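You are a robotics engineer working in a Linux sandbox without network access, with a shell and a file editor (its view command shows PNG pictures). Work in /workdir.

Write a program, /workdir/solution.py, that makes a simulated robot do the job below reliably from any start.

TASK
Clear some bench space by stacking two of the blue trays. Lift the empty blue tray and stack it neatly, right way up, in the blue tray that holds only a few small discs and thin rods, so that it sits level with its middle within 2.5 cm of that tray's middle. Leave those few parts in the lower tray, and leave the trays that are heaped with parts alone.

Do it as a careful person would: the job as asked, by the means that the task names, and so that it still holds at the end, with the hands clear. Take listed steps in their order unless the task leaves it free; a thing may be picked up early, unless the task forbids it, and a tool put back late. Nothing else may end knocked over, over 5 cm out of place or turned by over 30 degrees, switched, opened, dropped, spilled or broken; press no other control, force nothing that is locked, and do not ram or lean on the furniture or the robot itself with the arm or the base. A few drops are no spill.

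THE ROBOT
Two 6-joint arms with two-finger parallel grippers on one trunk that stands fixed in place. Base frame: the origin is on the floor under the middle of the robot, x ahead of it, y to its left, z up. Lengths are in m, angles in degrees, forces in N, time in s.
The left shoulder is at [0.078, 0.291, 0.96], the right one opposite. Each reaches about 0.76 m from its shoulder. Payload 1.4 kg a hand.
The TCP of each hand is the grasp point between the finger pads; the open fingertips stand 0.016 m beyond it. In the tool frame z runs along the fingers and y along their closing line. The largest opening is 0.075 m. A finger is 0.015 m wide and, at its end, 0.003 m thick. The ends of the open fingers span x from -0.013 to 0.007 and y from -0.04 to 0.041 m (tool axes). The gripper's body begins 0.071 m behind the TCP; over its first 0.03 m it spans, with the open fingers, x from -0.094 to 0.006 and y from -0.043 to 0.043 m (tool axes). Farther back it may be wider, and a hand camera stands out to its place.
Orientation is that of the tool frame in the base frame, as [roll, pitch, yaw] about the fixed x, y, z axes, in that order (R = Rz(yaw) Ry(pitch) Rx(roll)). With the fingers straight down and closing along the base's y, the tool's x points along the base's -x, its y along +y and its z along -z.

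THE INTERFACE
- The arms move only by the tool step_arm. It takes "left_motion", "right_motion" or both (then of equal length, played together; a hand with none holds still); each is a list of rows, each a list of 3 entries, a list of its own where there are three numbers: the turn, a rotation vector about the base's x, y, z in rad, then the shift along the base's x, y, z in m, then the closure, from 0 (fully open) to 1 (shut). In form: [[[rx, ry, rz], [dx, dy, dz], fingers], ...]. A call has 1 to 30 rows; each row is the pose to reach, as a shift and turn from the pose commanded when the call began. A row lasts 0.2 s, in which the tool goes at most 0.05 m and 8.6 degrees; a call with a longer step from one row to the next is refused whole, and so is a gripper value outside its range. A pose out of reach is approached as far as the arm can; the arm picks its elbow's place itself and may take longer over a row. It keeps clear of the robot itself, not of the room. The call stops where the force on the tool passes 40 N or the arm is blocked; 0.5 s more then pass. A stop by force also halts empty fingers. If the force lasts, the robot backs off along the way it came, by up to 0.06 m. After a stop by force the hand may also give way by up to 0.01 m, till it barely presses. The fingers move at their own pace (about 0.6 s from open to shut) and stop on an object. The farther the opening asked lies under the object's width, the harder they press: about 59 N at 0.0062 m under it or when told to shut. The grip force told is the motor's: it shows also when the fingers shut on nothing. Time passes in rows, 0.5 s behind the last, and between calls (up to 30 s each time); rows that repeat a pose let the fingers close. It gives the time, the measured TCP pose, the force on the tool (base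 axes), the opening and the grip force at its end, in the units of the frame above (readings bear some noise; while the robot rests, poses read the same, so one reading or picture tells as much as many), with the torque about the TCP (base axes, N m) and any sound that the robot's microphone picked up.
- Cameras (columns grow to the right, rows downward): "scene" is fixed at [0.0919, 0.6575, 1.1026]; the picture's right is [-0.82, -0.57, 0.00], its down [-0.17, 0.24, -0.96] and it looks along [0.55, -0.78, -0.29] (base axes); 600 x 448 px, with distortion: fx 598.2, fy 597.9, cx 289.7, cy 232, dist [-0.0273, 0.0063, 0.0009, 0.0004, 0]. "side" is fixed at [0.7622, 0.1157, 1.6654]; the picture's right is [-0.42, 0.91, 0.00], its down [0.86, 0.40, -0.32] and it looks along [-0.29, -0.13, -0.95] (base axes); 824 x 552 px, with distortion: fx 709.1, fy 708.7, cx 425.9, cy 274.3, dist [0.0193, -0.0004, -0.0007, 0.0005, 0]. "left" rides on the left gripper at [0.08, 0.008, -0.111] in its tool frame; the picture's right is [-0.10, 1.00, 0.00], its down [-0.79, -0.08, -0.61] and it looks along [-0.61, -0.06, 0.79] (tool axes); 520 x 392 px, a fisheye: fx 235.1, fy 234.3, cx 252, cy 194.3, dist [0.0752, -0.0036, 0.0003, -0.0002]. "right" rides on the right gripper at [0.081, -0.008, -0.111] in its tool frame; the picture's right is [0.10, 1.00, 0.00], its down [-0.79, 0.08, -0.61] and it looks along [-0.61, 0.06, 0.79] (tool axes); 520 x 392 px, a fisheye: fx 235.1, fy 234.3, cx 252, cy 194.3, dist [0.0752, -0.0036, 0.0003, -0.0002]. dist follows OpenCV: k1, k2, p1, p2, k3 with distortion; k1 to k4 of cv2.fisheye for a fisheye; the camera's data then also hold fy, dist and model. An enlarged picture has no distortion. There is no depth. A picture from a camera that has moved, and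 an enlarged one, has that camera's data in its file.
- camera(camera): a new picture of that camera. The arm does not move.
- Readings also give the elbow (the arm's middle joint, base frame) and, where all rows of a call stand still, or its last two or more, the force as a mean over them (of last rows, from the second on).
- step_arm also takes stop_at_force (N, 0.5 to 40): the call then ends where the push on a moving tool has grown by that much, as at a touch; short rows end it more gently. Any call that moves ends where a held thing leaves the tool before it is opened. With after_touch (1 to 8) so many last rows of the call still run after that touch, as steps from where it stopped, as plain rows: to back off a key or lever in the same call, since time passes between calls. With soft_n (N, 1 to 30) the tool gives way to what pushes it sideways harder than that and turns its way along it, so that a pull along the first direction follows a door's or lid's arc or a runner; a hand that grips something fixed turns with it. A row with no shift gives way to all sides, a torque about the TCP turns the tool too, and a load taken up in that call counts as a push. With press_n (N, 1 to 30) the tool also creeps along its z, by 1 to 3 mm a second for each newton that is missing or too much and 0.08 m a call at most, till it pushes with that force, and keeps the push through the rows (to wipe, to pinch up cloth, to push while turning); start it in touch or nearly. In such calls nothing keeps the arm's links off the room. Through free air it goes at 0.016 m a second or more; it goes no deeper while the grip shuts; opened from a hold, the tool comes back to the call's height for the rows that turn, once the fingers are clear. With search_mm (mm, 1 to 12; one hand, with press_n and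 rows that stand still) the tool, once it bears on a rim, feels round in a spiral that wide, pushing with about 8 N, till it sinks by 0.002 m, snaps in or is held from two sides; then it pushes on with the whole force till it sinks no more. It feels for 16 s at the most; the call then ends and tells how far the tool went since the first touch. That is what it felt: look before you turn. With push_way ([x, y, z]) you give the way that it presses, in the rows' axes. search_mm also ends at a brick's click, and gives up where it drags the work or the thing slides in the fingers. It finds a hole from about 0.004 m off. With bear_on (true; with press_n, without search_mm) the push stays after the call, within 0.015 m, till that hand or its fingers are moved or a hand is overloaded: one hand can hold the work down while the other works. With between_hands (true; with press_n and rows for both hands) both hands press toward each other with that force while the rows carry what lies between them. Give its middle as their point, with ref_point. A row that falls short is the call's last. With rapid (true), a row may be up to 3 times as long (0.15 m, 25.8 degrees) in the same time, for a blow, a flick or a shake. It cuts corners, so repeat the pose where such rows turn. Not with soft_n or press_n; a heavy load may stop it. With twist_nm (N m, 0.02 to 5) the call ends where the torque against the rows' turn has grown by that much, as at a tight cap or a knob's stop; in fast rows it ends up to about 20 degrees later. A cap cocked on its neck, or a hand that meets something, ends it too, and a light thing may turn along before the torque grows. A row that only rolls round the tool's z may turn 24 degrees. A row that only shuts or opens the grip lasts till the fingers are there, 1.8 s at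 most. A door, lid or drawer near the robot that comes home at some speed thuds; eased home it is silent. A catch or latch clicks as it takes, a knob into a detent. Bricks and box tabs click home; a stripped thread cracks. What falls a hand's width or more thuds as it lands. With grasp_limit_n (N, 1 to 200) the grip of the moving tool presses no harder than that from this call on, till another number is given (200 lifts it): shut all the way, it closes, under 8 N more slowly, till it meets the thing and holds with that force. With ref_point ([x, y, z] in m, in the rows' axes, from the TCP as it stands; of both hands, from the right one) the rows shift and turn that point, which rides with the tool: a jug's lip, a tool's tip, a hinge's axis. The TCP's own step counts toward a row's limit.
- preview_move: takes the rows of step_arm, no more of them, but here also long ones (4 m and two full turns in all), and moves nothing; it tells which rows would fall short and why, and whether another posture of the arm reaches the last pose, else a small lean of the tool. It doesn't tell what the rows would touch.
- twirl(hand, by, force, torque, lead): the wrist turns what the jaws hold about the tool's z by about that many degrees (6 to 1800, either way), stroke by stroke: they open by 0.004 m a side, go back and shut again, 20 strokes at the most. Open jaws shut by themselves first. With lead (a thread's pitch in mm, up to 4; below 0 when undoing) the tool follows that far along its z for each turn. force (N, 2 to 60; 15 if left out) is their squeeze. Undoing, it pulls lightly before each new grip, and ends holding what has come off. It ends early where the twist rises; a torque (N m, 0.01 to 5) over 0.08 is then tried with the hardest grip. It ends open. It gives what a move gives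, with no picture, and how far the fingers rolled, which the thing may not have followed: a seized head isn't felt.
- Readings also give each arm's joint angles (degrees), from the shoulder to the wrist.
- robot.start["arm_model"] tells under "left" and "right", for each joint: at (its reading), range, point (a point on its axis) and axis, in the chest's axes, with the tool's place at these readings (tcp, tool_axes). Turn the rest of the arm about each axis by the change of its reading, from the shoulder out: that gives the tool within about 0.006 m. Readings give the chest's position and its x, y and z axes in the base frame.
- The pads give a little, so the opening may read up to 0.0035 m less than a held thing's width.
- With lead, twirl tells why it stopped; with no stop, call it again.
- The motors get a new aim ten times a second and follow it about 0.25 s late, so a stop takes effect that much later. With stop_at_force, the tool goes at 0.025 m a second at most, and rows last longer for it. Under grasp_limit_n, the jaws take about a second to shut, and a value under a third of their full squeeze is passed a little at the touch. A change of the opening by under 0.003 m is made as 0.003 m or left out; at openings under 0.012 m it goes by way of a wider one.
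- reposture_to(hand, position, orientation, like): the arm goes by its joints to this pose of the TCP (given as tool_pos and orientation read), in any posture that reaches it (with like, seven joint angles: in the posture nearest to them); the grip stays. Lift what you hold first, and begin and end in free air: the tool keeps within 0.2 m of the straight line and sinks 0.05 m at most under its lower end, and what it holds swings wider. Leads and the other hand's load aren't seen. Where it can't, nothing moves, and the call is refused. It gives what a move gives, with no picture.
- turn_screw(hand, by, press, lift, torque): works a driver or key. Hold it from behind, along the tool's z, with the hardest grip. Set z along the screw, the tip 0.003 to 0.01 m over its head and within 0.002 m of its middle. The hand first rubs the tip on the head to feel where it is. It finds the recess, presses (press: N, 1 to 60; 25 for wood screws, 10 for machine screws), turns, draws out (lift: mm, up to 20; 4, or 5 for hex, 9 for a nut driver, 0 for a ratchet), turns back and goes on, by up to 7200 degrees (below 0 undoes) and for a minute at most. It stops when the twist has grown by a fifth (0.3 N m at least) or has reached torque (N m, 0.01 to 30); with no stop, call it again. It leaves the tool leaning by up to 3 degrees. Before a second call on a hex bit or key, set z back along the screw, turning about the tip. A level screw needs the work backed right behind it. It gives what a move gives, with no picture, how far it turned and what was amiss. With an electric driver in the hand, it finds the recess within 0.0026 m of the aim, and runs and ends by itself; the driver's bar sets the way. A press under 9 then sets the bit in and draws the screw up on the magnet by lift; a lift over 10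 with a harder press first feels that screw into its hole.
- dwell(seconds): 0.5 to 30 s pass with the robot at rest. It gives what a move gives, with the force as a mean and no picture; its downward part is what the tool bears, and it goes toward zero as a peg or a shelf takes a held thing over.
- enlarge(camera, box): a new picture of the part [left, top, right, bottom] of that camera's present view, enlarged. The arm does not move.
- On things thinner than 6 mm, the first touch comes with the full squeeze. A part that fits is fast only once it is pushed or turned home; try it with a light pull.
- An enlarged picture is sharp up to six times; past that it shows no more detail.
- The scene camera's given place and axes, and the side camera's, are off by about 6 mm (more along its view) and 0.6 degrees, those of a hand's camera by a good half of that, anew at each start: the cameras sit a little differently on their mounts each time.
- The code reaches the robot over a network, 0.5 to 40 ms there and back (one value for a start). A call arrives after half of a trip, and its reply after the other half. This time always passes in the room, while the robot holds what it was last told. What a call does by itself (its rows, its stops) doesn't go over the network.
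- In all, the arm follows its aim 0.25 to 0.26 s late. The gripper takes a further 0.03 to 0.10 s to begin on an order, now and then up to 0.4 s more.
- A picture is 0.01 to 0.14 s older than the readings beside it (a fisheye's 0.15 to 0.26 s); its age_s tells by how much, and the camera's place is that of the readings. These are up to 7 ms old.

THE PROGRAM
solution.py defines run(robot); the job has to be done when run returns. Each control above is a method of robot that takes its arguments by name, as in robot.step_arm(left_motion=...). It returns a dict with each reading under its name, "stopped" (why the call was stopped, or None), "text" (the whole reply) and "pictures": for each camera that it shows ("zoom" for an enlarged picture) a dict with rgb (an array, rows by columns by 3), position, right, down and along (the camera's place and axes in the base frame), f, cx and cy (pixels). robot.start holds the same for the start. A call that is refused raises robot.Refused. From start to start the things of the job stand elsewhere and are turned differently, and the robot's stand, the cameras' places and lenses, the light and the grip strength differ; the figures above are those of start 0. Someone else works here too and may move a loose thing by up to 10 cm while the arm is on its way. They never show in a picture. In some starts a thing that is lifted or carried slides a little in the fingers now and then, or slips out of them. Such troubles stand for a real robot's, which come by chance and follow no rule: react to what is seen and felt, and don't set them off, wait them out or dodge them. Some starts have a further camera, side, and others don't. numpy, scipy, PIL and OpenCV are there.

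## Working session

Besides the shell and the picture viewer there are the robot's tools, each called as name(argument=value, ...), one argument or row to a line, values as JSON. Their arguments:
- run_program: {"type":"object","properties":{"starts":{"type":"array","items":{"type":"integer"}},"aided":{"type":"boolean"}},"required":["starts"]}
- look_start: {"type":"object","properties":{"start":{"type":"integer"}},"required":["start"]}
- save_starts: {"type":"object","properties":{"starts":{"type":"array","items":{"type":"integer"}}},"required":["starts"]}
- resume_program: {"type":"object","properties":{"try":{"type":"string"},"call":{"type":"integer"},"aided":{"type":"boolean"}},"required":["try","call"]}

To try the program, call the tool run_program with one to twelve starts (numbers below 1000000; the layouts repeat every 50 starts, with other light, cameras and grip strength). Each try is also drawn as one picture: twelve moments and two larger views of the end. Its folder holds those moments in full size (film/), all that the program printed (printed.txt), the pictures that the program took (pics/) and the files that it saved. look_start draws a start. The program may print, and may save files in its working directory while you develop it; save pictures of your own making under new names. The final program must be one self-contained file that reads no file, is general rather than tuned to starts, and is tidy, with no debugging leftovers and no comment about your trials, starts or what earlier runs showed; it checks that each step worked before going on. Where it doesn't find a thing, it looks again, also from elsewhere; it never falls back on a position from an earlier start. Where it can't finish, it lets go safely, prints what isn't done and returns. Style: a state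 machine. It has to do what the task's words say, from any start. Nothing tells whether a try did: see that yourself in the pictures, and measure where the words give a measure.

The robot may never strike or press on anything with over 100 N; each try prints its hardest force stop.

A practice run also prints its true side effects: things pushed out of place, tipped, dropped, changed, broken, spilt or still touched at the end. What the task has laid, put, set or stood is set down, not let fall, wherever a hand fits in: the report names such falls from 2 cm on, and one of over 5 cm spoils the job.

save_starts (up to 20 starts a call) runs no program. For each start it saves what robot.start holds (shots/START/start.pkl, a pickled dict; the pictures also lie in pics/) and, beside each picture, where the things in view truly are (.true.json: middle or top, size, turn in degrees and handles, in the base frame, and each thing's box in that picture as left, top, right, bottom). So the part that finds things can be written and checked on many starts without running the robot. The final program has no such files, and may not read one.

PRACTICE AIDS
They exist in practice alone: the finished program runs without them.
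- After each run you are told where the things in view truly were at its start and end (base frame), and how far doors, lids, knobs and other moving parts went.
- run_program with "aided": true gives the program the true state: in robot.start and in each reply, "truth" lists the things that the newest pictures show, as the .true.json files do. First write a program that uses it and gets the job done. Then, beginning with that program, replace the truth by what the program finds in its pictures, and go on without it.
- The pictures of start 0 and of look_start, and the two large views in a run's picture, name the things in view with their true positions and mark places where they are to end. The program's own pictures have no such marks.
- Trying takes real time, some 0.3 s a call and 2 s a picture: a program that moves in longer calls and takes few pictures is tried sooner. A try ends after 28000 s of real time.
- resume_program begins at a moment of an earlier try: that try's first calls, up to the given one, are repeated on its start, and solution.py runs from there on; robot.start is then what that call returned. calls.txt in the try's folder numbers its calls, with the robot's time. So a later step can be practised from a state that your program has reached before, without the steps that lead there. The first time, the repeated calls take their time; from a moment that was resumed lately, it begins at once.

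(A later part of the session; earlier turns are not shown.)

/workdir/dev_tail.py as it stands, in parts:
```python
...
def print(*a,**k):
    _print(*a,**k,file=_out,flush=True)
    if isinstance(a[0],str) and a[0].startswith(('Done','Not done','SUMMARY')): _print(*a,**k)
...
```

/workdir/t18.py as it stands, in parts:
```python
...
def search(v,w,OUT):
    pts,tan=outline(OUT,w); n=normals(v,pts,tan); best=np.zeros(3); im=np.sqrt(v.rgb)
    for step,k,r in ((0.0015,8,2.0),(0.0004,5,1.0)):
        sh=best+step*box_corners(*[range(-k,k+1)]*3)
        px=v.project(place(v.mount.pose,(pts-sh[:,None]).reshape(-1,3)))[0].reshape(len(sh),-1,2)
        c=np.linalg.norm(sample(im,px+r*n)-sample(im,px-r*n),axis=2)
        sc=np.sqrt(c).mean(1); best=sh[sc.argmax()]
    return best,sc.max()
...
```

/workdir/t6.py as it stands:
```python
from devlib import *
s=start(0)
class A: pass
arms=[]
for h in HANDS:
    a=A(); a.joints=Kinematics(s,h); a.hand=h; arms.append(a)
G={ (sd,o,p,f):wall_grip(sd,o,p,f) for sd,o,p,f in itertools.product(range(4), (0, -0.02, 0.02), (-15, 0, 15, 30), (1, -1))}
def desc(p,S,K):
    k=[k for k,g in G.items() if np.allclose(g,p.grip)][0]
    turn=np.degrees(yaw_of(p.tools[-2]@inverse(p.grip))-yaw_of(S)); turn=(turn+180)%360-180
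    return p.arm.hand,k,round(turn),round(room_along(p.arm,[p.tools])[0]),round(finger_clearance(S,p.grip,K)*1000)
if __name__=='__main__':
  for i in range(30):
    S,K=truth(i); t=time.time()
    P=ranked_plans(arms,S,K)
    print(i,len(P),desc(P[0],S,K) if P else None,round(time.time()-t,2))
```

```bash
cd /workdir && cat src/d_trays.py src/e_plan.py
```

```text
# ------------------------------------------------------------------------------------- trays

EMPTY_COVER = 0.012
HEAPED_COVER = 0.25
AIMS = sorted(np.radians(list(itertools.product((0, 3.5, -3.5, 7, -7), repeat=2))), key=np.linalg.norm)

Sighting = namedtuple("Sighting", "shares poses mounts")


def sighting(views, trays, reaches):
    """Fit some trays (Guesses) to the views, and leave the views as they were."""
    before = [view.mount for view in views]
    for view in views:
        view.mount = copy(view.mount)
    fit(views, trays, reaches)
    poses = [tray.pose for tray in trays]
    counts = support(views, poses)
    found = Sighting([share(counts[:, t]) for t in range(len(trays))], poses, [view.mount for view in views])
    adopt(views, before)
    return found


def adopt(views, mounts):
    for view, mount in zip(views, mounts):
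        view.mount = mount


def aimed_mount(view, trays):
    """The mount with which a view agrees best with some trays (poses), from all plausible turns."""
    start, axes = view.mount, view.pose[:3, :2]
    most, best = -1, start
    for aim in AIMS:
        if most > SURE or np.linalg.norm(aim) > 2.5 * start.play:
            break
        view.mount = Guess(start.expected, start.firmness, nudged(start.pose, np.r_[0, 0, 0, axes @ aim]))
        guesses = [Guess(tray, STILL_THERE) for tray in trays]
        fit([view], guesses, WIDE)
        part = share(support([view], [guess.pose for guess in guesses]))
        if part > most + 0.03:
            most, best = part, view.mount
    view.mount = start
    return best


def standing_trays(views):
    """The poses of the trays that stand on the bench. The views are brought to agree on them."""
    seen = [(sighting([view], [Guess(rough, ON_BENCH)], WIDE), view)
            for view in views for rough in tray_candidates(view)]
    trays = []
    for found, view in sorted(seen, key=lambda item: (-round(item[0].shares[0], 1), item[1].name in HANDS)):
        tray = found.poses[0]
        if found.shares[0] > LIKELY and all(sizes(gap(tray, other))[0] > 1.6 * TRAY_HALF[0] for other in trays):
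            trays.append(tray)
    if not trays:
        return []
    adopt(views, [aimed_mount(view, trays) for view in views])
    found = sighting(views, [Guess(tray, ON_BENCH) for tray in trays], WIDE)
    adopt(views, found.mounts)
    return [tray for tray, part in zip(found.poses, found.shares) if part > LIKELY]


def candidates_near(views, tray, heights):
    for height, view in itertools.product(heights, views):
        yield from (rough for rough in tray_candidates(view, height) if sizes(gap(rough, tray))[0] < 0.2)


def seat(kit):
    return shifted(kit, UP * NESTED_HEIGHT)


def collide(spare, kit):
    """Whether the spare tray would pass through the bench or the kit tray. Their flanges may overlap."""
    local = inverse(kit) @ spare
    rim, middle = place(local, RIM_POINTS), local[:3, 3]
    return (rim[:, 2].min() < -TRAY_HEIGHT
            or ((outline_distance(rim) < -2 * TRAY_FLANGE) & (rim[:, 2] < 0.006)).any()
            or (outline_distance(middle) < 0 and middle[2] < NESTED_HEIGHT - 0.01))


class Trays:
    """Where the empty tray (spare) and the tray with a few parts (kit) were last seen."""

    def __init__(self, rig):
        self.rig = rig
        self.spare = self.kit = None
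        self.views = []

    def identify(self):
        """Find the trays on the bench and tell them apart by what lies in them."""
        views = self.rig.take_views()
        trays = standing_trays(views)
        covers = [(floor_cover(views, tray, [other for other in trays if other is not tray]), tray) for tray in trays]
        covers = [(cover, tray) for cover, tray in covers if cover is not None]
        empty = [tray for cover, tray in covers if cover < EMPTY_COVER]
        few = [tray for cover, tray in covers if EMPTY_COVER <= cover < HEAPED_COVER]
        if len(empty) != 1 or len(few) != 1:
            return False
        self._accept(views, empty[0], few[0])
        return True

    def find_again(self):
        """Track the trays, and see that no parts show in the one that is taken for the empty tray."""
        if self.spare is None or not self.track(self.spare):
            return False
        cover = floor_cover(self.views, self.spare, [self.kit])
        return cover is None or cover < EMPTY_COVER

    def track(self, expected, pivot=None):
        """Look at both trays again, and search for one that is not where it was expected.

        A pivot is the point at which the spare tray is held, and about which it may have swung.
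        """
        views = self.rig.take_views()
        best = self._reaimed(views, self._best(views, [(expected, self.kit, reaches) for reaches in (NARROW, WIDE)]))
        searched = None
        while min(best.shares) < SURE and best is not searched:
            searched = best
            best = self._reaimed(views, self._best(views, self._elsewhere(views, expected, pivot, best), best))
        if min(best.shares) < LIKELY:
            return False
        adopt(views, best.mounts)
        self._accept(views, twin(best.poses[0], expected), twin(best.poses[1], self.kit))
        return True

    def _accept(self, views, spare, kit):
        self.spare, self.kit, self.views = spare, kit, views
        self.rig.learn_mounts([view for view in views if share(support([view], [spare, kit])) > LIKELY])

    def _reaimed(self, views, best):
        """The better of a sighting and its repeat with the hands' cameras aimed anew."""
        before = [view.mount for view in views]
        adopt(views, [aimed_mount(view, best.poses) if view.name in HANDS else view.mount for view in views])
        best = self._best(views, [(*best.poses, NARROW)], best)
        adopt(views, before)
        return best

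    @staticmethod
    def _best(views, seeds, best=None):
        for spare, kit, reaches in seeds:
            level = level_pose(*kit[:2, 3], yaw_of(kit))
            found = sighting(views, [Guess(spare, LOOSE), Guess(level, STILL_THERE)], reaches)
            if collide(*found.poses):
                found = found._replace(shares=[0.0, 0.0])
            if best is None or sum(found.shares) > sum(best.shares) + 0.03:
                best = found
            if min(best.shares) > SURE:
                break
        return best

    def _elsewhere(self, views, expected, pivot, best):
        """Seeds for trays that have swung in the hand, been moved, or fallen one into the other."""
        spare, kit = (tray if part > LIKELY else old
                      for tray, part, old in zip(best.poses, best.shares, (expected, self.kit)))
        if best.shares[1] < SURE:
            yield from ((spare, rough, WIDE) for rough in candidates_near(views, kit, [RIM_Z]))
            yield spare, level_pose(*spare[:2, 3], yaw_of(spare)), NARROW
        if best.shares[0] < SURE and pivot is not None:
            for angle, axis in itertools.product((0.25, -0.25, 0.5, -0.5, 0.75, -0.75), expected[:3, :2].T):
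                yield pose(rot(angle * axis), pivot) @ shifted(expected, -pivot), kit, WIDE
        elif best.shares[0] < SURE:
            yield from ((rough, kit, WIDE) for rough in candidates_near(views, spare, RIM_Z + np.array([0, 0.025])))
            yield seat(kit), kit, WIDE


# ---------------------------------------------------------------------------------- planning

GRIP_LEAN = np.radians(31)
GRIP_DEPTH = 0.023
WALL_WIDTH = (0.006, 0.016)
FLANGE_WIDTH = 0.002
SLIGHT_SWING = 9.0
MOST_SWING = 20.0
GRIP_OPENING = 0.033
HOVER = 0.08
OVER_HOVER = 0.05
CARRY_HEIGHT = 0.075
LEAST_ROOM = 10
AMPLE_ROOM = 35

# The steps of a grasp: how far the tool is still short of the grip, and its opening.
GRASP_STEPS = [(0.04, GRIP_OPENING), (0.008, GRIP_OPENING), (0.0, 0.02)]

# The steps of setting one tray into the other: lean, press and depth, as in entering().
ENTRY_START = (1.0, -0.007, -0.012)
ENTRY_STEPS = [(1.0, -0.007, 0.008), (1.0, 0.003, 0.008), (0.6, 0.003, 0.008), (0.3, 0.003, 0.008),
               (0.0, 0.002, 0.010)]
ENTRY_LEAN = np.radians([3.0, 4.0, 0.0])
FOOT = np.r_[TRAY_HALF - 0.012, -TRAY_HEIGHT]
LEAST_DEPTH = 0.003
GOOD_DEPTH = 0.0045
MOST_DEPTH = 0.016

# A waystation is a place on the bench to which the tray goes first, or None.
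Plan = namedtuple("Plan", "arm grip tools waystation")


def wall_grip(side, offset, pitch, flip):
    """The tool's pose in a tray's frame when it pinches a wall, leaning under the flange."""
    outward = rot(UP * side * np.pi / 2)[:, 0]
    ahead = -np.sin(GRIP_LEAN) * outward - np.cos(GRIP_LEAN) * UP
    closing = np.cos(GRIP_LEAN) * outward - np.sin(GRIP_LEAN) * UP
    axes = np.column_stack([np.cross(flip * closing, ahead), flip * closing, ahead]) @ rot([0, -np.radians(pitch), 0])
    edge = (TRAY_HALF[side % 2] - TRAY_FLANGE) * outward + offset * np.cross(UP, outward)
    return pose(axes, edge + TRAY_FLANGE / 2 * closing + GRIP_DEPTH * ahead - FINGERTIP * axes[:, 2])


def backed_off(tool, distance):
    return shifted(tool, -distance * tool[:3, 2])


def raised(tray, height):
    """A tray lifted straight up till its lowest point is so high over the bench."""
    return shifted(tray, UP * (RIM_Z + height - place(tray, RIM_POINTS)[:, 2].min()))


def turns_onto(tray, goal):
    """The two turns about the vertical that line a tray up with a goal, the smaller first."""
    turn = (yaw_of(goal) - yaw_of(tray) + np.pi / 2) % np.pi - np.pi / 2
    return turn, turn - np.copysign(np.pi, turn)


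def carry_poses(tray, goal, turn, shares):
    """Level poses at some shares of the way to over a goal. The turn is done before the end."""
    return [level_pose(*(tray[:2, 3] + part * (goal - tray)[:2, 3]), yaw_of(tray) + turn * min(1, part / 0.8),
                       RIM_Z + CARRY_HEIGHT) for part in shares]


def delivery(tray, goal, turn):
    """Some poses of a tray from carrying height to a goal."""
    poses = carry_poses(tray, goal, turn, np.linspace(0, 1, 6))
    return poses + [pose(poses[-1][:3, :3], goal[:3, 3])]


def entering(kit, corner, lean, press, depth):
    """The spare tray's pose with one corner of its foot at some depth in the kit tray.

    The tray leans down to that corner (signs of x and y) by a share of ENTRY_LEAN, and the corner
    is shifted by press towards the two walls that meet there.
    """
    foot = FOOT * (*corner, 1)
    axes = rot(lean * ENTRY_LEAN * (-corner[1], corner[0], 0))
    return kit @ pose(axes, (*(foot[:2] + press * corner), -depth)) @ pose(origin=-foot)


def is_over(tray, goal):
    """Whether a tray is roughly over a goal, and turned like it."""
    offset = gap(twin(goal, tray), tray)
    return np.linalg.norm(offset[:2]) < 0.035 and abs(offset[5]) < 0.15


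def is_nested(spare, kit, depth=LEAST_DEPTH):
    """Whether all four corners of the spare tray's foot are inside the kit tray, on average at least so deep."""
    corners = place(inverse(twin(kit, spare)) @ spare, FOOT * box_corners((-1, 1), (-1, 1), [1]))
    middle = corners.mean(axis=0)
    return corners[:, 2].max() < 0 and depth < -middle[2] < MOST_DEPTH and np.linalg.norm(middle[:2]) < 0.012


def room_along(arm, paths):
    """For each path (tool poses), the least room that the arm has on it."""
    paths = np.array(paths)
    angles, room = arm.joints.solve(paths.reshape(-1, 4, 4))
    jumps = np.abs(np.diff(angles.reshape(len(paths), -1, 6), axis=1)).max(axis=(1, 2)) > 1.5
    return np.where(jumps, -np.inf, room.reshape(len(paths), -1).min(axis=1))


def finger_clearance(spare, grip, kit):
    """How far the open finger outside the spare tray's wall stays from the kit tray."""
    outer = np.sign(grip[:2, 1] @ grip[:2, 3])
    finger = np.vstack([np.linspace(a, b, 12) for a in FINGER.corners[:4] for b in FINGER.corners])
    points = np.vstack([finger + (0, opening / 2, -short) for short, opening in GRASP_STEPS]) * (1, outer, 1)
    local = place(inverse(kit) @ spare @ grip, points)
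    return np.maximum(outline_distance(local), local[:, 2]).min()


def ranked_plans(arms, spare, kit, waystation=None):
    """The ways to bring the spare tray into the kit tray, or to a waystation, the safest first."""
    goal = seat(kit) if waystation is None else waystation
    turns = turns_onto(spare, goal)[:2 if waystation is None else 1]
    choices = []
    for side, offset, pitch, flip in itertools.product(range(4), (0, -0.02, 0.02), (-15, 0, 15, 30), (1, -1)):
        grip = wall_grip(side, offset, pitch, flip)
        clearance = finger_clearance(spare, grip, kit)
        if clearance < -0.002:
            continue
        pick = [backed_off(spare @ grip, HOVER), spare @ grip]
        for turn in turns:
            tools = pick + [tray @ grip for tray in delivery(spare, goal, turn)]
            cost = (8 * (side % 2) + 600 * abs(offset) + pitch ** 2 / 100 + 4 * abs(turn)
                    + 1500 * max(0, 0.01 - clearance))
            choices.append((cost, grip, tools + [backed_off(tools[-1], HOVER)]))
    plans = []
    for arm in arms if choices else ():
        for (cost, grip, tools), room in zip(choices, room_along(arm, [tools for _, _, tools in choices])):
            if room > LEAST_ROOM:
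                plans.append((cost - min(room, AMPLE_ROOM), Plan(arm, grip, tools, waystation)))
    return [plan for _, plan in sorted(plans, key=lambda item: item[0])]


def waystations(spare, kit):
    """Places close to the spare tray, on its line to the kit tray and clear of that, the nearest first."""
    way = unit((kit - spare)[:2, 3])
    moves = itertools.product((0, 0.04, -0.04, 0.08, 0.12), (0, 0.3, -0.3, 0.6, -0.6))
    for shift, turn in sorted(moves, key=lambda move: np.hypot(move[0], 0.2 * move[1]))[1:]:
        station = level_pose(*(spare[:2, 3] + shift * way), yaw_of(spare) + turn)
        if outline_distance(place(inverse(kit) @ station, RIM_POINTS)).min() > 0.025:
            yield station


def all_plans(arms, spare, kit):
    """The best plans for one grip, then those for a waystation from which one grip will do."""
    yield from ranked_plans(arms, spare, kit)[:12]
    for station in waystations(spare, kit):
        if len(ranked_plans(arms, station, kit)) > 2:
            yield from ranked_plans(arms, spare, kit, station)[:4]


def is_clear(plan):
    """Whether the robot says that the arm can follow a plan, and get to its start, clear of the robot itself."""
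    route = plan.arm.route(plan.arm.posture_for(shifted(plan.tools[0], OVER_HOVER * UP)))
    return plan.arm.can_follow(route[::-3][::-1] + plan.tools)
```

```bash
cd /workdir && cat src/b_vision.py
```

```text
# ------------------------------------------------------------------------------------ vision

def weight(shift, turn_degrees):
    """The inverse covariance of a pose, from the standard deviations of its shift and turn."""
    return np.diag(np.r_[np.ones(3) * shift, np.radians(np.ones(3) * turn_degrees)] ** -2.0)


FIXED_CAMERA = weight(0.005, 0.5)
HAND_CAMERA = weight(0.006, 3.5)
CALIBRATED = weight(0.0005, 0.05)
ON_BENCH = weight((0.1, 0.1, 0.001), (0.1, 0.1, 30))
STILL_THERE = weight((0.01, 0.01, 0.001), (0.1, 0.1, 4))
LOOSE = weight(0.04, 12)

NARROW = (0.008, 0.006, 0.004, 0.003)
WIDE = (0.03, 0.025, 0.018, 0.012) + NARROW
SHADE = 0.35
ON_EDGE = 2.5

# Parts of a rim that have to lie on edges.
SURE = 0.85
LIKELY = 0.6


class Guess:
    """A pose that a fit may change: what is expected of it, how firmly, and its present value."""

    def __init__(self, expected, firmness, start=None):
        self.expected = expected
        self.firmness = firmness
        self.pose = expected if start is None else start
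        self.certainty = firmness

    @property
    def play(self):
        """By how much (rad) the pose is likely to be turned from the expected one."""
        return self.firmness[3, 3] ** -0.5

    def learnt(self):
        """A new guess that expects what the last fit found."""
        return Guess(self.pose, np.linalg.inv(np.linalg.inv(self.certainty) + np.linalg.inv(CALIBRATED)))


def tray_blue(rgb):
    """About 1 on the lit faces of a blue tray, even overexposed ones, and about 0 elsewhere."""
    red, green, blue = cv2.split(rgb)
    plain = 4.0 * blue - 1.4 * red - 2.8 * green
    clipped = np.clip((blue - 215) / 25, 0, 1) * (7.0 * (blue - red) - 70)
    measure = np.clip(np.maximum(plain, clipped), 0, blue)
    strong = measure[(measure > 70) & (blue > 1.6 * red)]
    return measure / np.float32(np.percentile(strong, 70) if strong.size > 200 else 220)


def sample(image, pixels):
    pixels = pixels.astype(np.float32)
    return cv2.remap(image, pixels[..., 0], pixels[..., 1], cv2.INTER_LINEAR, borderMode=cv2.BORDER_REPLICATE)


class View:
    """One picture. Its camera rides on a mount (a hand or a stand) whose true pose is a Guess."""

    def __init__(self, name, picture, mount_reading, mount, blockers):
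        self.name = name
        self.picture = picture
        self.mount_reading = mount_reading
        self.mount = mount
        self.blockers = blockers
        axes = np.column_stack([picture["right"], picture["down"], picture["along"]])
        self.on_mount = inverse(mount_reading) @ pose(Rotation.from_matrix(axes).as_matrix(), picture["position"])
        self.rgb = cv2.GaussianBlur(picture["rgb"].astype(np.float32), (0, 0), 0.7)
        self.blue = tray_blue(self.rgb)
        light = self.rgb[..., 1] + self.rgb[..., 2]
        on_trays = light[self.blue > 0.8]
        self.light = light / np.float32(np.percentile(on_trays, 70) if on_trays.size else 400)

    @property
    def pose(self):
        return self.mount.pose @ self.on_mount

    def project(self, points):
        """Pixels of points in the base frame, and which of them lie in the picture."""
        lens = self.picture
        local = place(inverse(self.pose), points)
        radial = np.maximum(np.hypot(local[:, 0], local[:, 1]), 1e-9)
        angle = np.arctan2(radial, local[:, 2])
        dist = np.r_[lens.get("dist", []), np.zeros(5)]
        if lens.get("model") == "fisheye":
            seen = angle < 1.05
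            bent = angle * np.polyval(np.r_[dist[3::-1], 1.0], angle ** 2)
            flat = local[:, :2] * (bent / radial)[:, None]
        else:
            seen = angle < 0.9
            x, y = (local[:, :2] / np.where(seen, local[:, 2], 1.0)[:, None]).T
            r2 = x * x + y * y
            scale = 1 + r2 * (dist[0] + r2 * (dist[1] + r2 * dist[4]))
            flat = np.c_[x * scale + 2 * dist[2] * x * y + dist[3] * (r2 + 2 * x * x),
                         y * scale + 2 * dist[3] * x * y + dist[2] * (r2 + 2 * y * y)]
        pixels = flat * (lens["f"], lens.get("fy", lens["f"])) + (lens["cx"], lens["cy"])
        height, width = self.blue.shape
        return pixels, seen & (pixels > 3).all(axis=1) & (pixels < (width - 4, height - 4)).all(axis=1)

    def behind_own_hand(self, points):
        """Which points the camera's own hand hides. That hand truly is where the camera is."""
        hidden = np.zeros(len(points), bool)
        error = self.mount.pose @ inverse(self.mount_reading)
        for hand, solid, frame in self.blockers:
            if hand == self.name and solid not in (CAMERA_STALK, LINK):
                hidden |= solid.hides(error @ frame, self.pose[:3, 3], points, 0.002)
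        return hidden

    def maybe_hidden(self, points):
        hidden = self.behind_own_hand(points)
        for hand, solid, frame in self.blockers:
            if hand != self.name:
                hidden |= solid.hides(frame, self.pose[:3, 3], points, 0.008)
        return hidden


def camera_offset(view, opening):
    """How far a hand's camera sits from its given place (tool axes), told by the fingers' outline."""
    def pixels_of(points):
        return view.project(place(view.mount.pose, points.reshape(-1, 3)))[0].reshape(*points.shape[:-1], 2)

    corners = (FINGER_OUTLINE + (0, opening / 2, 0)) * np.array([[(1, 1, 1)], [(1, -1, 1)]])
    points = np.linspace(corners[:, :-1], corners[:, 1:], 17)
    pixels = pixels_of(points)
    across = unit(pixels[2::2] - pixels[:-2:2]).reshape(-1, 2)[:, ::-1] * (1, -1)
    image, best = np.sqrt(view.rgb), np.zeros(3)
    for step, count, span in ((0.0015, 10, 2.0), (0.0004, 5, 1.0)):
        offsets = best + step * box_corners(*[range(-count, count + 1)] * 3)
        pixels = pixels_of(points[1::2].reshape(-1, 3) - offsets[:, None])
        contrast = np.linalg.norm(sample(image, pixels + span * across) - sample(image, pixels - span * across), axis=2)
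        best = offsets[np.sqrt(contrast).sum(axis=1).argmax()]
    return best


class RimEdges:
    """Where a view shows the edge of a tray's rim, within some reach (m) of the tray's pose.

    Against the room the edge is the end of the bright blue. On a side that faces the camera it is
    the step from the lit flange to the shaded wall under it. Under another tray both are fainter,
    and a camera whose aim is still loose would mistake the upper tray's edge for them.
    """

    def __init__(self, view, tray, others, reach):
        self.view = view
        self.local, self.misses, self.expected = np.zeros((0, 3)), np.zeros(0), 0
        local, outward, walled, shaded = self._visible(tray, others)
        if len(local):
            doubtful = view.maybe_hidden(place(tray, local)) | (shaded & (view.mount.play > 0.02))
            rows = self._search(tray, local, outward, walled, shaded, np.where(doubtful, NARROW[-1], reach))
            self.expected = (~doubtful).sum() + (doubtful[rows] & (np.abs(self.misses) < ON_EDGE)).sum()

    def _visible(self, tray, others):
        """The rim's points that can show an edge, their normals, and what kind of edge that is."""
        eye = self.view.pose[:3, 3]
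        sight = unit(place(inverse(tray), eye) - RIM_POINTS)
        facing = (sight * RIM_NORMALS).sum(axis=1)
        walled = TRAY_HEIGHT * facing - TRAY_FOOT_INSET * sight[:, 2] > 0.008
        points = place(tray, RIM_POINTS)
        keep = self.view.project(points)[1] & ~self.view.behind_own_hand(points) & (sight[:, 2] > 0.05)
        shaded = np.zeros(len(points), bool)
        for other in others:
            beside = place(inverse(other), points)
            above = beside[:, 2] > -0.002
            shaded |= (beside[:, 2] < -0.01) & (outline_distance(beside) < 0.06)
            keep &= (above & walled) | ~TRAY_BRIM.hides(other, eye, eye + 3 * (points - eye), 0.003)
            keep &= above | ~TRAY_BODY.hides(other, eye, points, 0.003)
        down_the_lip = np.where(facing > 0, np.where(shaded, 1.0, 0.55), 0.15)
        local = RIM_POINTS - np.outer(down_the_lip * TRAY_LIP, UP)
        return local[keep], RIM_NORMALS[keep], walled[keep], shaded[keep]

    def _search(self, tray, local, outward, walled, shaded, reach):
        """Look across the rim for its edge. Tells at which of the points one was found."""
        view = self.view
        points = place(tray, local)
        pixels = view.project(points)[0]
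        along = unit(view.project(place(tray, local + 0.001 * np.cross(UP, outward)))[0] - pixels)
        across = np.c_[-along[:, 1], along[:, 0]]
        scale = view.picture["f"] / np.linalg.norm(points - view.pose[:3, 3], axis=1)
        pitch = np.maximum(0.5, np.where(walled, 0.0007, 0.0004) * scale)
        window = np.maximum(reach * scale / pitch, 5)[:, None]
        ticks = np.arange(-int(window.max()) - 8, int(window.max()) + 9)
        line = pixels[:, None] + (pitch[:, None] * ticks)[..., None] * across[:, None]
        blue, light = (cv2.GaussianBlur(sum(sample(image, line + k * along[:, None]) for k in (-2, 0, 2)) / 3,
                                        (13, 1), 1.6) / np.where(shaded, SHADE, 1)[:, None]
                       for image in (view.blue, view.light))
        profile = np.where(walled[:, None], light, blue)
        drop = np.roll(profile, 3, axis=1) - np.roll(profile, -3, axis=1)
        usable = ((drop >= np.roll(drop, 1, axis=1)) & (drop > np.roll(drop, -1, axis=1)) & (drop > 0.14)
                  & (np.abs(ticks) <= window) & (np.roll(blue, 5, axis=1) > 0.55))
        merit = np.where(usable, drop * (1 - 0.6 * (ticks / window) ** 2), 0)
        rows = np.flatnonzero(merit.max(axis=1) > 0)
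        best = merit[rows].argmax(axis=1)
        before, at, after = (drop[rows, best + k] for k in (-1, 0, 1))
        offsets = pitch[rows] * (ticks[best] + 0.5 * (before - after) / np.minimum(before - 2 * at + after, -1e-6))
        self.local, self.across = local[rows], across[rows]
        self.pixels = pixels[rows] + offsets[:, None] * self.across
        self.noise = np.hypot(0.5, np.where(walled, 0.0009, 0.0006) * scale)[rows]
        self.misses = offsets / self.noise
        return rows

    def misses_at(self, points):
        """How far the edges lie outside these points of the rim, in units of their noise."""
        return ((self.pixels - self.view.project(points)[0]) * self.across).sum(axis=1) / self.noise


def fit(views, trays, reaches):
    """Move the trays and the cameras' mounts (Guesses) till the rims lie on the pictures' edges."""
    guesses = list(trays) + [view.mount for view in views]
    for reach in reaches:
        matches = [(t, len(trays) + v, RimEdges(view, tray.pose, [o.pose for o in trays if o is not tray], reach))
                   for v, view in enumerate(views) for t, tray in enumerate(trays)]
        for _ in range(3):
            normal = block_diag(*(guess.firmness for guess in guesses))
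            pull = normal @ np.concatenate([gap(guess.pose, guess.expected) for guess in guesses])
            for t, v, edges in matches:
                if not len(edges.local):
                    continue
                points = place(guesses[t].pose, edges.local)
                misses = edges.misses_at(points)
                slope = np.column_stack([misses - edges.misses_at(points + 1e-4 * axis) for axis in np.eye(3)]) / 1e-4
                jacobian = np.zeros((len(points), len(pull)))
                for index, sign in ((t, 1), (v, -1)):
                    lever = points - guesses[index].pose[:3, 3]
                    jacobian[:, 6 * index:6 * index + 6] = sign * np.c_[slope, np.cross(lever, slope)]
                trust = 0.15 / (1 + (misses / max(ON_EDGE, 600 * reach)) ** 2) ** 2
                normal += jacobian.T @ (trust[:, None] * jacobian)
                pull += jacobian.T @ (trust * misses)
            for k, step in enumerate(np.linalg.solve(normal, pull).reshape(-1, 6)):
                guesses[k].pose = nudged(guesses[k].pose, step)
                guesses[k].certainty = normal[6 * k:6 * k + 6, 6 * k:6 * k + 6]


def support(views, trays):
    """For each view and tray (a pose): how many rim points lie on an edge, and how many should."""
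    counts = np.zeros((len(views), len(trays), 2))
    for (v, view), (t, tray) in itertools.product(enumerate(views), enumerate(trays)):
        edges = RimEdges(view, tray, [other for k, other in enumerate(trays) if k != t], NARROW[-1])
        counts[v, t] = (np.abs(edges.misses) < ON_EDGE).sum(), edges.expected
    return counts


def share(counts):
    """The part of the expected rim points that were found; few expected points count for little."""
    found, expected = counts.reshape(-1, 2).sum(axis=0)
    return found / max(expected, 30)


def outline_distance(local):
    """Distance of points in a tray's plane from the rim's outer edge, below 0 inside it."""
    past = np.abs(local[..., :2]) - (TRAY_HALF - TRAY_CORNER)
    return np.linalg.norm(np.maximum(past, 0), axis=-1) + np.minimum(past.max(axis=-1), 0) - TRAY_CORNER


def plane_grid(xs, ys, z):
    grid = np.dstack(np.meshgrid(xs, ys, indexing="ij"))
    return np.dstack([grid, np.full(grid.shape[:2], z)])


def rim_template(yaw, cell):
    """A mask that counts for blue just inside a rim's outline and against blue just outside it."""
    ticks = cell * np.arange(-int(0.2 / cell), int(0.2 / cell) + 1)
    distance = outline_distance(plane_grid(ticks, ticks, 0.0) @ rot(UP * yaw))
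    inside, outside = (distance < 0) & (distance > -0.022), (distance > 0) & (distance < 0.018)
    return (inside / inside.sum() - outside / outside.sum()).astype(np.float32) / 2


def tray_candidates(view, height=RIM_Z, cell=0.006):
    """Rough poses of whatever looks like a level tray within the arms' range."""
    grid = plane_grid(np.arange(0.0, 1.1, cell), np.arange(-0.7, 0.7, cell), height)
    points = grid.reshape(-1, 3)
    pixels, seen = view.project(points)
    blue = sample(view.blue, pixels.reshape(*grid.shape[:2], 2)).ravel()
    doubtful = seen & (blue < 0.6)
    seen[doubtful] = ~view.maybe_hidden(points[doubtful])
    evidence = (seen * np.clip(4 * (blue - 0.55), -1, 1)).reshape(grid.shape[:2]).astype(np.float32)
    yaws = np.radians(np.arange(0, 180, 6))
    scores = np.stack([cv2.filter2D(evidence, -1, rim_template(yaw, cell), borderType=cv2.BORDER_CONSTANT)
                       for yaw in yaws])
    scores[:, np.linalg.norm(grid[..., :2], axis=2) > 0.95] = 0
    found = []
    while len(found) < 4 and scores.max() > 0.22:
        k, i, j = np.unravel_index(scores.argmax(), scores.shape)
        found.append(level_pose(*grid[i, j, :2], yaws[k], height))
        scores[:, np.linalg.norm(grid - grid[i, j], axis=2) < 0.15] = 0
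    return found


def floor_cover(views, tray, others):
    """The part of a tray's floor that lies under parts, or None if too little of it shows.

    Glare can look like parts from one place, so the middle one of the views' findings counts.
    """
    cell = 0.002
    half = TRAY_HALF - TRAY_FOOT_INSET - 0.008
    grid = plane_grid(np.arange(-half[0], half[0], cell), np.arange(-half[1], half[1], cell), 0.005 - TRAY_HEIGHT)
    points = place(tray, grid.reshape(-1, 3))
    covers = []
    for view in views:
        eye = place(inverse(tray), view.pose[:3, 3])
        at_rim = grid + (eye - grid) * grid[..., 2:] / (grid[..., 2:] - eye[2])
        pixels, seen = view.project(points)
        seen = (seen & ~view.maybe_hidden(points)).reshape(grid.shape[:2]) & (outline_distance(at_rim) < -TRAY_FLANGE)
        pixels = pixels.reshape(*grid.shape[:2], 2)
        seen = cv2.erode((seen & (sample(view.light, pixels) > 0.5)).astype(np.uint8), np.ones((9, 9))) > 0
        speck = cv2.morphologyEx(sample(view.rgb, pixels)[..., 0], cv2.MORPH_TOPHAT, np.ones((15, 15))) > 32
        if seen.mean() > 0.4 and share(support([view], [tray, *others])[:, 0]) > SURE:
            covers.append((speck | (sample(view.blue, pixels) < 0.3))[seen].mean())
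    return median_low(covers) if covers else None
```

View /workdir/runs/032_start1/film.png

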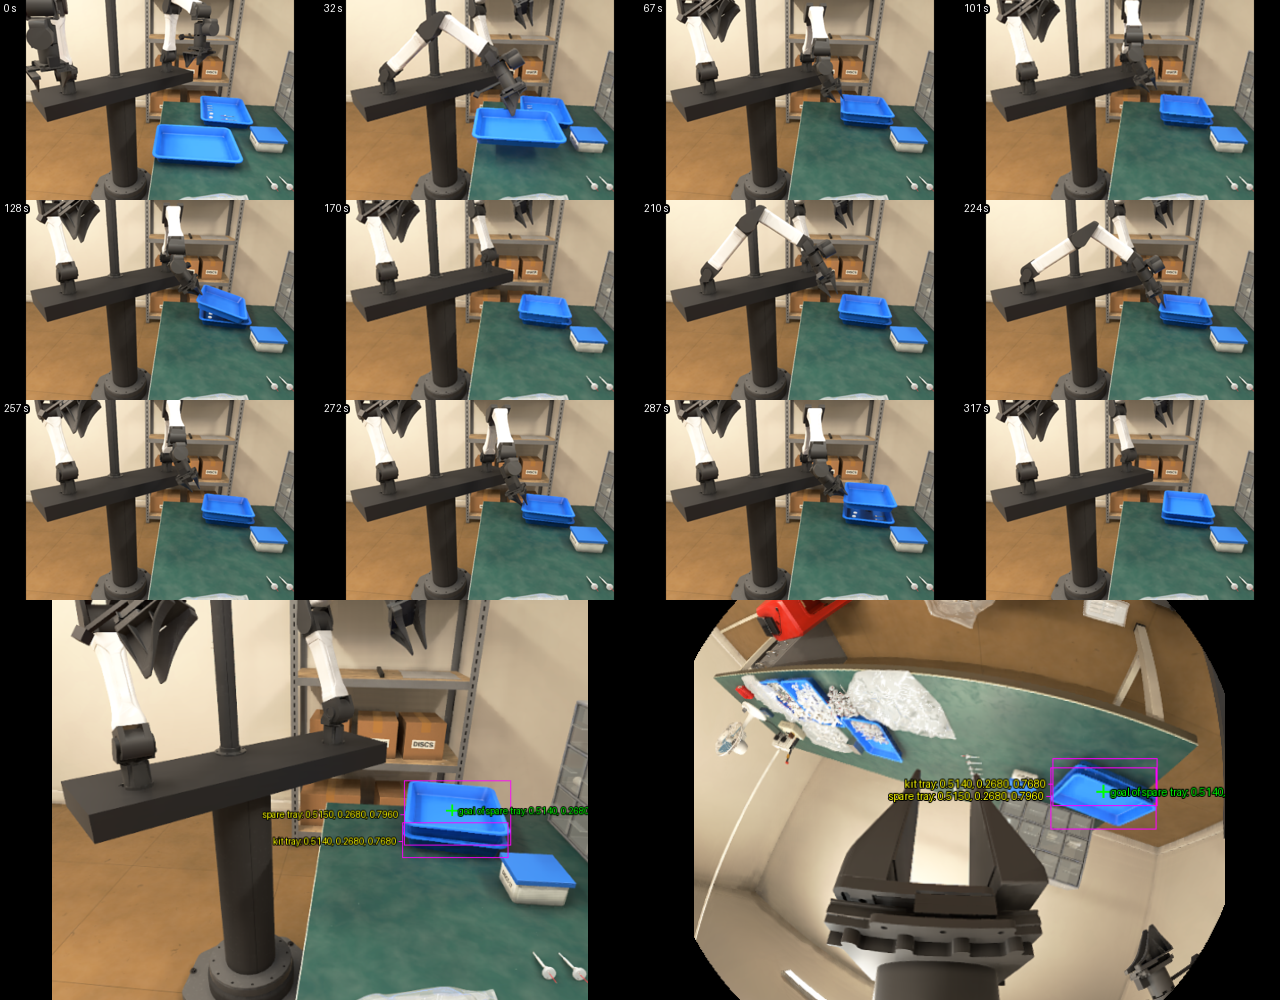

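```bash
cd /workdir && python - <<'E'
import glob,re,collections
rows=[]
for f in sorted(glob.glob('runs/*/dev.txt')):
    L=open(f).read().split('\n')
    for i,l in enumerate(L):
        if l.startswith('LIFT') and i>0:
            m=re.search(r' w (0\.\d+)',L[i-1])
            # only after GRASP
            prev=[x for x in L[:i] if re.match(r'[A-Z_]+ t=',x)]
            if m and prev and prev[-1].startswith('GRASP'):
                n=sum(1 for x in prev if x.startswith('LIFT'))
                nxt=[x for x in L[i+1:i+8] if 'swing' in x]
                sw=re.search(r'swing (\d+)',nxt[0]).group(1) if nxt else '?'
                rows.append((float(m.group(1)),f.split('/')[1],n,sw))
rows.sort()
print(len(rows))
print(collections.Counter(round(r[0]*1000) for r in rows))
print(rows[:8]); print(rows[-16:])
E
cat mk.py; cat dev_tail.py | head -150
```

```text
155
Counter({8: 94, 9: 59, 10: 1, 13: 1})
[(0.0078, '023_start3', 0, '3'), (0.0078, '024_start3', 1, '2'), (0.0078, '031_start3', 0, '3'), (0.0079, '026_start110', 0, '1'), (0.0079, '030_start23', 1, '1'), (0.0079, '032_start10', 0, '2'), (0.008, '022_start27', 0, '2'), (0.008, '030_start22', 0, '2')]
[(0.0088, '023_start5', 0, '1'), (0.0088, '026_start118', 0, '0'), (0.0088, '030_start16', 1, '4'), (0.0089, '030_start22', 1, '4'), (0.0089, '030_start24', 2, '4'), (0.0089, '031_start3', 1, '1'), (0.0089, '032_start3', 1, '2'), (0.0091, '031_start10', 0, '7'), (0.0092, '021_start25', 2, '33'), (0.0092, '021_start25', 4, '18'), (0.0092, '032_start1', 3, '15'), (0.0094, '021_start25', 0, '20'), (0.0094, '021_start25', 1, '28'), (0.0094, '021_start25', 3, '63'), (0.0095, '032_start1', 1, '23'), (0.0132, '032_start1', 2, '0')]
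import sys,glob
src=''.join(open(f).read() for f in sorted(glob.glob('/workdir/src/*.py')))
open('/workdir/core.py','w').write(src)
if sys.argv[1:]==['final']: open('/workdir/solution.py','w').write(src)
else:
    dev={a.split('=')[0]:(eval(a.split('=')[1]) if '=' in a else True) for a in sys.argv[1:]}
    open('/workdir/solution.py','w').write(src+'\nDEV=%r\n'%dev+open('/workdir/dev_tail.py').read())
import py_compile; py_compile.compile('/workdir/solution.py',cfile='/tmp/x.pyc',doraise=True)


# ======== DEV ONLY
import time as _time, pickle as _pickle
np.set_printoptions(precision=2, suppress=True, linewidth=220)
def tilt_of(frame): return np.degrees(np.arccos(np.clip(frame[2, 2], -1, 1)))
_D = dict(n=0, truth={}, log=[])
def _fmt(g): return np.r_[g[:3]*1000, np.degrees(g[3:])].round(1)
_print=print; _out=open('dev.txt','w')
def print(*a,**k):
    _print(*a,**k,file=_out,flush=True)
    if isinstance(a[0],str) and a[0].startswith(('Done','Not done','SUMMARY')): _print(*a,**k)
def _desc(T): return '(%.0f %.0f %.0f y%.1f t%.1f)' % (*(T[:3,3]*1000), np.degrees(yaw_of(T)) % 180, tilt_of(T))
def _tr(n):
    t=_D['truth'].get(n)
    if not t: return ''
    return '[%.0f %.0f %.0f y%.0f t%.0f]' % (t['centre'][0]*1000, t['centre'][1]*1000, t['centre'][2]*1000+18, t['yaw'] % 180, t['tilt'])
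class _Spy:
    def __init__(s, robot):
        s._r=robot; s.Refused=robot.Refused; s.start=dict(robot.start)
        if DEV.get('noside'): s.start['pictures']={k:v for k,v in robot.start['pictures'].items() if k!='side'}
    def __getattr__(s, name):
        f=getattr(s._r, name)
        def call(**kw):
            r=f(**kw)
            for t in r.get('truth', []) or []: _D['truth'][t['name']]=t
            r={k:v for k,v in r.items() if k!='truth'}
            if name=='step_arm':
                if r['stopped']: print('    STOPPED', r['stopped'])
                if 'short' in r['text']: print('    TEXT', [l for l in r['text'].split('\n') if 'short' in l])
            if name=='preview_move' and DEV.get('verbose'): print('    PREVIEW', r['text'][:300].replace('\n',' | '))
            return r
        return call
_tv=Rig.take_views
def _take(self):
    v=_tv(self); _D['views']=v; _D['n']+=1; _D['t']=_time.process_time()
    return v
Rig.take_views=_take
def _report(self, ok, what, extra):
    v=_D['views']
    if self.spare is not None:
        c=support(v,[self.spare,self.kit])
        print('  #%d %s %s %.1fs S%s%s K%s%s' % (_D['n'], what, 'ok' if ok else 'FAIL', _time.process_time()-_D['t'], _desc(self.spare), _tr('spare tray'), _desc(self.kit), _tr('kit tray')),
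              '%.2f %.2f' % (share(c[:,0]), share(c[:,1])))
    else: print('  #%d %s FAIL' % (_D['n'], what))
    if _D['n']==1: print('    OFFSETS', {h:(o*1000).round(1).tolist() for h,o in self.rig.camera_offsets.items()})
    _D['log'].append(dict(n=_D['n'], ok=ok, what=what, spare=self.spare, kit=self.kit, truth=dict(_D['truth']), readings={k:x for k,x in self.rig.readings.items() if k not in('pictures','truth')},
        offsets=dict(self.rig.camera_offsets), errors={h:a.error for h,a in self.rig.arms.items()}, mounts={x.name:x.mount.pose for x in v}, **extra))
def _wrap(name):
    f=getattr(Trays,name)
    def g(self,*a,**k):
        extra=dict(args=a, before=(self.spare,self.kit), old_mounts={n:(r,m.expected,m.firmness) for n,(r,m) in self.rig.mounts.items()}, old_errors={h:x.error for h,x in self.rig.arms.items()})
        ok=f(self,*a,**k); _report(self, ok, name, extra); return ok
    setattr(Trays,name,g)
_wrap('identify'); _wrap('track')
def _state(name):
    f=getattr(Job,name)
    def g(self):
        print(name.upper(), 't=%.0f' % self.rig.readings['time_s']); _D['job']=self
        r=f(self)
        if name in ('lift','insert'): _D.setdefault('sw',[]).append(name[0]+'%.0f'%sizes(gap(self.plan.grip,self.grip))[1])
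        if self.arm is not None and name in ('choose','grasp','lift','carry','align','insert'):
            rel=inverse(twin(self.trays.kit,self.trays.spare))@self.trays.spare
            print('   ', self.arm.hand, 'swing %.0f'%sizes(gap(self.plan.grip,self.grip))[1], 'via' if self.plan.waystation is not None else '', 'grip', (self.grip[:3,3]*1000).round(0), 'z', self.grip[:3,2], 'err', _fmt(self.arm.error), 'w', self.arm.width,
                  *(('rel', _fmt(gap(np.eye(4),rel)), 'corners', (place(rel, FOOT*box_corners((-1,1),(-1,1),[1]))[:,2]*1000).round(1)) if name in ('align','insert') else ()))
        return r
    setattr(Job,name,g)
for _s in State:
    if hasattr(Job,_s.name.lower()): _state(_s.name.lower())
def _opt(k):
    v=DEV.get(k)
    return v.get(_D.get('start')) if isinstance(v,dict) else v
_ident=Trays.identify
def _identify(self):
    ok=_ident(self); _D['idn']=_D.get('idn',0)+1
    if _D['idn']<=(_opt('blind') or 0): self.spare=self.kit=None; return False
    return ok
Trays.identify=_identify
_watch=Job._watch
def _watch_dev(self):
    _D['wn']=_D.get('wn',0)+1
    if _opt('drop')==_D['wn']:
        print('    FORCED DROP'); self.arm.set_opening(0.04); self.arm.set_opening(0.0)
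    return _watch(self)
Job._watch=_watch_dev
_carry=Job.carry
def _carry_dev(self):
    if _opt('dropat') and self.visits[State.CARRY]==1:
        sh=_opt('dropat'); print('    FORCED DROP AT',sh); turn=self._turn_within_reach()
        self.arm.follow([t@self.grip for t in carry_poses(self.trays.spare,self.trays.kit,turn,np.linspace(0,sh,20)[1:])])
        p=self.arm.pose; self.arm.follow([backed_off(p,0.02),backed_off(p,0.035),backed_off(p,0.035)],[0.03]*3); self.arm.set_opening(0.0); self._watch(); return State.SET_ASIDE
    return _carry(self)
Job.carry=_carry_dev
_rp=ranked_plans
def ranked_plans(arms,spare,kit,waystation=None):
    _D['rp']=_D.get('rp',0)+1
    return [] if _opt('staging') and _D['rp']==1 else _rp(arms,spare,kit,waystation)
_ins=Job.insert
def _insert_dev(self):
    if _opt('badseat') and self.visits[State.INSERT]==1:
        print('    FORCED BAD SEAT'); dx,dy=_opt('badseat')
        self.arm.move(twin(self.trays.kit,self.trays.spare)@pose(origin=(dx,dy,0.033))@self.grip,SLOW,3); self._watch(); return State.RELEASE
    return _ins(self)
Job.insert=_insert_dev
_ent=Job._entering
def _entering_dev(self,*step):
    if DEV.get('stages') and step!=ENTRY_START and step!=ENTRY_STEPS[0]:
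        keep=self.trays.spare,self.trays.kit,self.arm.error
        self.trays.track(self.arm.pose@inverse(self.grip),self.arm.pose[:3,3])
        rel=inverse(twin(self.trays.kit,self.trays.spare))@self.trays.spare
        print('      before',step,'corner',self.corner,(place(rel,np.array([FOOT*(*self.corner,1)]))[0]*1000-np.r_[FOOT[:2]*self.corner,0]*1000).round(1),'rel',_fmt(gap(np.eye(4),rel)))
        self.trays.spare,self.trays.kit,self.arm.error=keep
    return _ent(self,*step)
Job._entering=_entering_dev
_run=run
def run(robot):
    import os,re
    _b=DEV.get('bypos',{0:None}); _D['start']=_b[min(_b,key=lambda k:np.abs(np.array(k)-np.r_[robot.start['left_tool_pos'],robot.start['right_tool_pos']]).sum())]
    try: _run(_Spy(robot))
    finally:
        print('SUMMARY', ' '.join('%s:%d'%(k.name[:4],v) for k,v in _D['job'].visits.items()), 'fails', sum(not e['ok'] for e in _D['log']), 'swings', _D.get('sw'))
        _pickle.dump(dict(log=_D['log'], start={k:v for k,v in robot.start.items() if k not in ('pictures','truth')}), open('log.pkl','wb'))
```

```bash
cd /workdir && sed -n 1,40p t23.py; grep -h -A3 "^SURVEY" runs/032_start*/dev.txt | grep track | head -40; grep SUMMARY runs/032_start*/dev.txt
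```

```text
from t6 import *
rng=np.random.default_rng(int(sys.argv[1]) if len(sys.argv)>1 else 0)
bad=0;n=0;via=0
for i in range(30):
    S0,K0=truth(i)
    for rep in range(4):
        while True:
            a=rng.uniform(0,2*np.pi); d=rng.uniform(0.04,0.10); dy=rng.uniform(-0.2,0.2)
            S,K=S0,K0
            mv=lambda T: level_pose(T[0,3]+d*np.cos(a),T[1,3]+d*np.sin(a),yaw_of(T)+dy)
            if rep%2: K=mv(K0)
            else: S=mv(S0)
            if outline_distance(place(inverse(K)@S,RIM_POINTS)).min()>0.005: break
        t=time.time()
        p=next(all_plans(arms,S,K),None); n+=1
        if p is None:
            bad+=1; print(i,'K' if rep%2 else 'S','NONE',S[:2,3].round(3),round(np.degrees(yaw_of(S))),K[:2,3].round(3),round(np.degrees(yaw_of(K))),round(time.time()-t,1),flush=True)
        elif p.waystation is not None:
            via+=1; print(i,'via',S[:2,3].round(3),K[:2,3].round(3),round(time.time()-t,1),flush=True)
print(n,bad,via)
  #8 track ok 3.3s S(501 179 811 y141.9 t7.2)[501 183 811 y142 t7] K(504 177 785 y141.8 t0.0)[506 179 786 y142 t0] 1.00 0.99
  #18 track ok 0.3s S(498 178 815 y141.7 t0.6)[502 178 814 y141 t1] K(497 178 786 y141.5 t0.0)[502 178 786 y141 t0] 1.00 0.98
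  #7 track ok 4.9s S(517 237 812 y40.0 t5.3)[518 245 811 y39 t5] K(508 248 786 y40.3 t0.0)[511 255 786 y40 t0] 0.99 1.00
  #15 track ok 0.3s S(517 233 813 y38.7 t5.5)[517 242 811 y38 t5] K(508 247 786 y41.3 t0.0)[511 255 786 y40 t0] 0.99 0.95
  #24 track ok 0.3s S(515 237 812 y35.0 t5.4)[518 243 811 y34 t5] K(506 252 786 y37.3 t0.0)[511 258 786 y36 t0] 0.98 0.98
  #30 track ok 0.3s S(516 235 812 y35.0 t5.5)[518 243 811 y34 t5] K(506 251 786 y37.7 t0.0)[511 258 786 y36 t0] 0.97 0.97
  #36 track ok 0.3s S(516 235 812 y34.9 t5.5)[517 242 811 y34 t5] K(507 251 786 y37.5 t0.0)[511 258 786 y36 t0] 0.98 0.97
  #43 track ok 0.5s S(519 250 813 y35.6 t5.5)[521 258 812 y35 t5] K(510 266 786 y38.3 t0.0)[514 274 786 y37 t0] 0.99 1.00
  #55 track ok 0.3s S(511 264 813 y36.8 t0.5)[515 268 814 y36 t1] K(510 262 786 y36.8 t0.0)[514 268 786 y36 t0] 1.00 1.00
  #10 track ok 0.3s S(475 88 812 y127.0 t4.9)[468 98 811 y127 t5] K(474 94 786 y126.9 t0.0)[474 102 786 y127 t0] 1.00 1.00
  #29 track ok 0.3s S(460 90 815 y125.7 t0.3)[456 99 815 y126 t1] K(456 91 785 y126.4 t0.0)[456 98 786 y127 t0] 1.00 0.99
  #3 track ok 0.7s S(635 -195 785 y134.7 t0.5)[644 -192 786 y135 t0] K(499 115 786 y139.2 t0.1)[505 122 786 y139 t0] 0.97 1.00
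  #10 track ok 4.3s S(497 120 812 y138.4 t7.1)[500 128 811 y139 t7] K(499 117 786 y139.2 t0.0)[505 122 786 y140 t0] 0.99 0.99
  #19 track ok 0.3s S(497 116 814 y138.5 t0.6)[503 122 814 y139 t1] K(496 117 786 y138.8 t0.0)[503 122 786 y139 t0] 1.00 0.99
  #4 track ok 0.4s S(587 18 787 y134.2 t0.1)[585 25 786 y134 t0] K(425 215 786 y134.6 t0.1)[421 224 786 y135 t0] 1.00 1.00
  #13 track ok 0.5s S(421 219 811 y135.3 t7.4)[416 227 811 y135 t7] K(425 214 786 y133.7 t0.0)[422 222 786 y135 t0] 1.00 1.00
  #24 track ok 0.3s S(433 208 814 y134.3 t0.1)[429 216 814 y134 t0] K(432 207 786 y133.7 t0.0)[429 216 786 y134 t0] 1.00 0.99
  #4 track ok 0.4s S(654 -78 786 y134.6 t0.1)[657 -76 786 y135 t0] K(411 158 786 y158.4 t0.0)[408 159 786 y159 t0] 1.00 1.00
  #10 track ok 3.5s S(432 150 811 y159.4 t7.7)[435 150 813 y160 t8] K(408 158 786 y159.0 t0.0)[408 159 786 y159 t0] 1.00 1.00
  #20 track ok 0.4s S(405 158 813 y158.5 t0.3)[405 159 814 y159 t1] K(405 158 786 y158.5 t0.0)[405 158 786 y159 t0] 1.00 0.99
  #7 track ok 5.7s S(370 130 812 y126.7 t7.3)[373 136 812 y126 t8] K(357 147 786 y127.2 t0.0)[363 153 786 y127 t0] 0.97 1.00
  #17 track ok 0.5s S(356 143 815 y128.6 t0.9)[363 150 815 y129 t1] K(355 144 785 y127.5 t0.0)[362 150 786 y128 t0] 1.00 0.99
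  #4 track ok 0.4s S(606 -87 786 y135.0 t0.1)[605 -84 786 y135 t0] K(458 149 786 y154.8 t0.0)[455 154 786 y155 t0] 1.00 1.00
  #12 track ok 0.5s S(465 165 811 y155.5 t5.1)[462 169 811 y156 t5] K(466 169 786 y155.5 t0.0)[465 175 786 y156 t0] 1.00 0.99
  #23 track ok 0.5s S(462 171 814 y155.4 t1.0)[462 175 814 y155 t1] K(462 171 786 y155.2 t0.0)[461 175 786 y155 t0] 1.00 1.00
runs/032_start0/dev.txt:SUMMARY SURV:3 CHOO:2 APPR:2 GRAS:2 LIFT:2 CARR:3 SET_:1 RELE:2 ALIG:1 INSE:1 fails 0 swings ['l1', 'l1', 'i1']
runs/032_start1/dev.txt:SUMMARY SURV:8 CHOO:7 APPR:7 GRAS:7 LIFT:4 CARR:2 SET_:3 RELE:4 ALIG:1 INSE:1 fails 1 swings ['l1', 'l23', 'l0', 'l15', 'i17']
runs/032_start10/dev.txt:SUMMARY SURV:3 CHOO:2 APPR:2 GRAS:2 LIFT:2 CARR:3 ALIG:8 SET_:1 RELE:2 INSE:4 fails 0 swings ['l2', 'l1', 'i3', 'i6', 'i9', 'i9']
runs/032_start12/dev.txt:SUMMARY SURV:4 CHOO:3 APPR:3 GRAS:2 LIFT:2 CARR:2 SET_:1 RELE:2 ALIG:1 INSE:1 fails 0 swings ['l2', 'l1', 'i1']
runs/032_start17/dev.txt:SUMMARY SURV:4 CHOO:3 APPR:3 GRAS:3 LIFT:2 CARR:3 SET_:1 RELE:2 ALIG:1 INSE:1 fails 0 swings ['l2', 'l1', 'i2']
runs/032_start26/dev.txt:SUMMARY SURV:4 CHOO:3 APPR:3 GRAS:3 LIFT:2 CARR:2 SET_:1 RELE:2 ALIG:1 INSE:1 fails 0 swings ['l0', 'l2', 'i2']
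runs/032_start3/dev.txt:SUMMARY SURV:3 CHOO:2 APPR:2 GRAS:2 LIFT:2 CARR:2 SET_:1 RELE:2 ALIG:1 INSE:1 fails 0 swings ['l1', 'l2', 'i3']
runs/032_start8/dev.txt:SUMMARY SURV:4 CHOO:3 APPR:3 GRAS:3 LIFT:2 CARR:3 SET_:1 RELE:2 ALIG:1 INSE:1 fails 0 swings ['l1', 'l6', 'i6']
```

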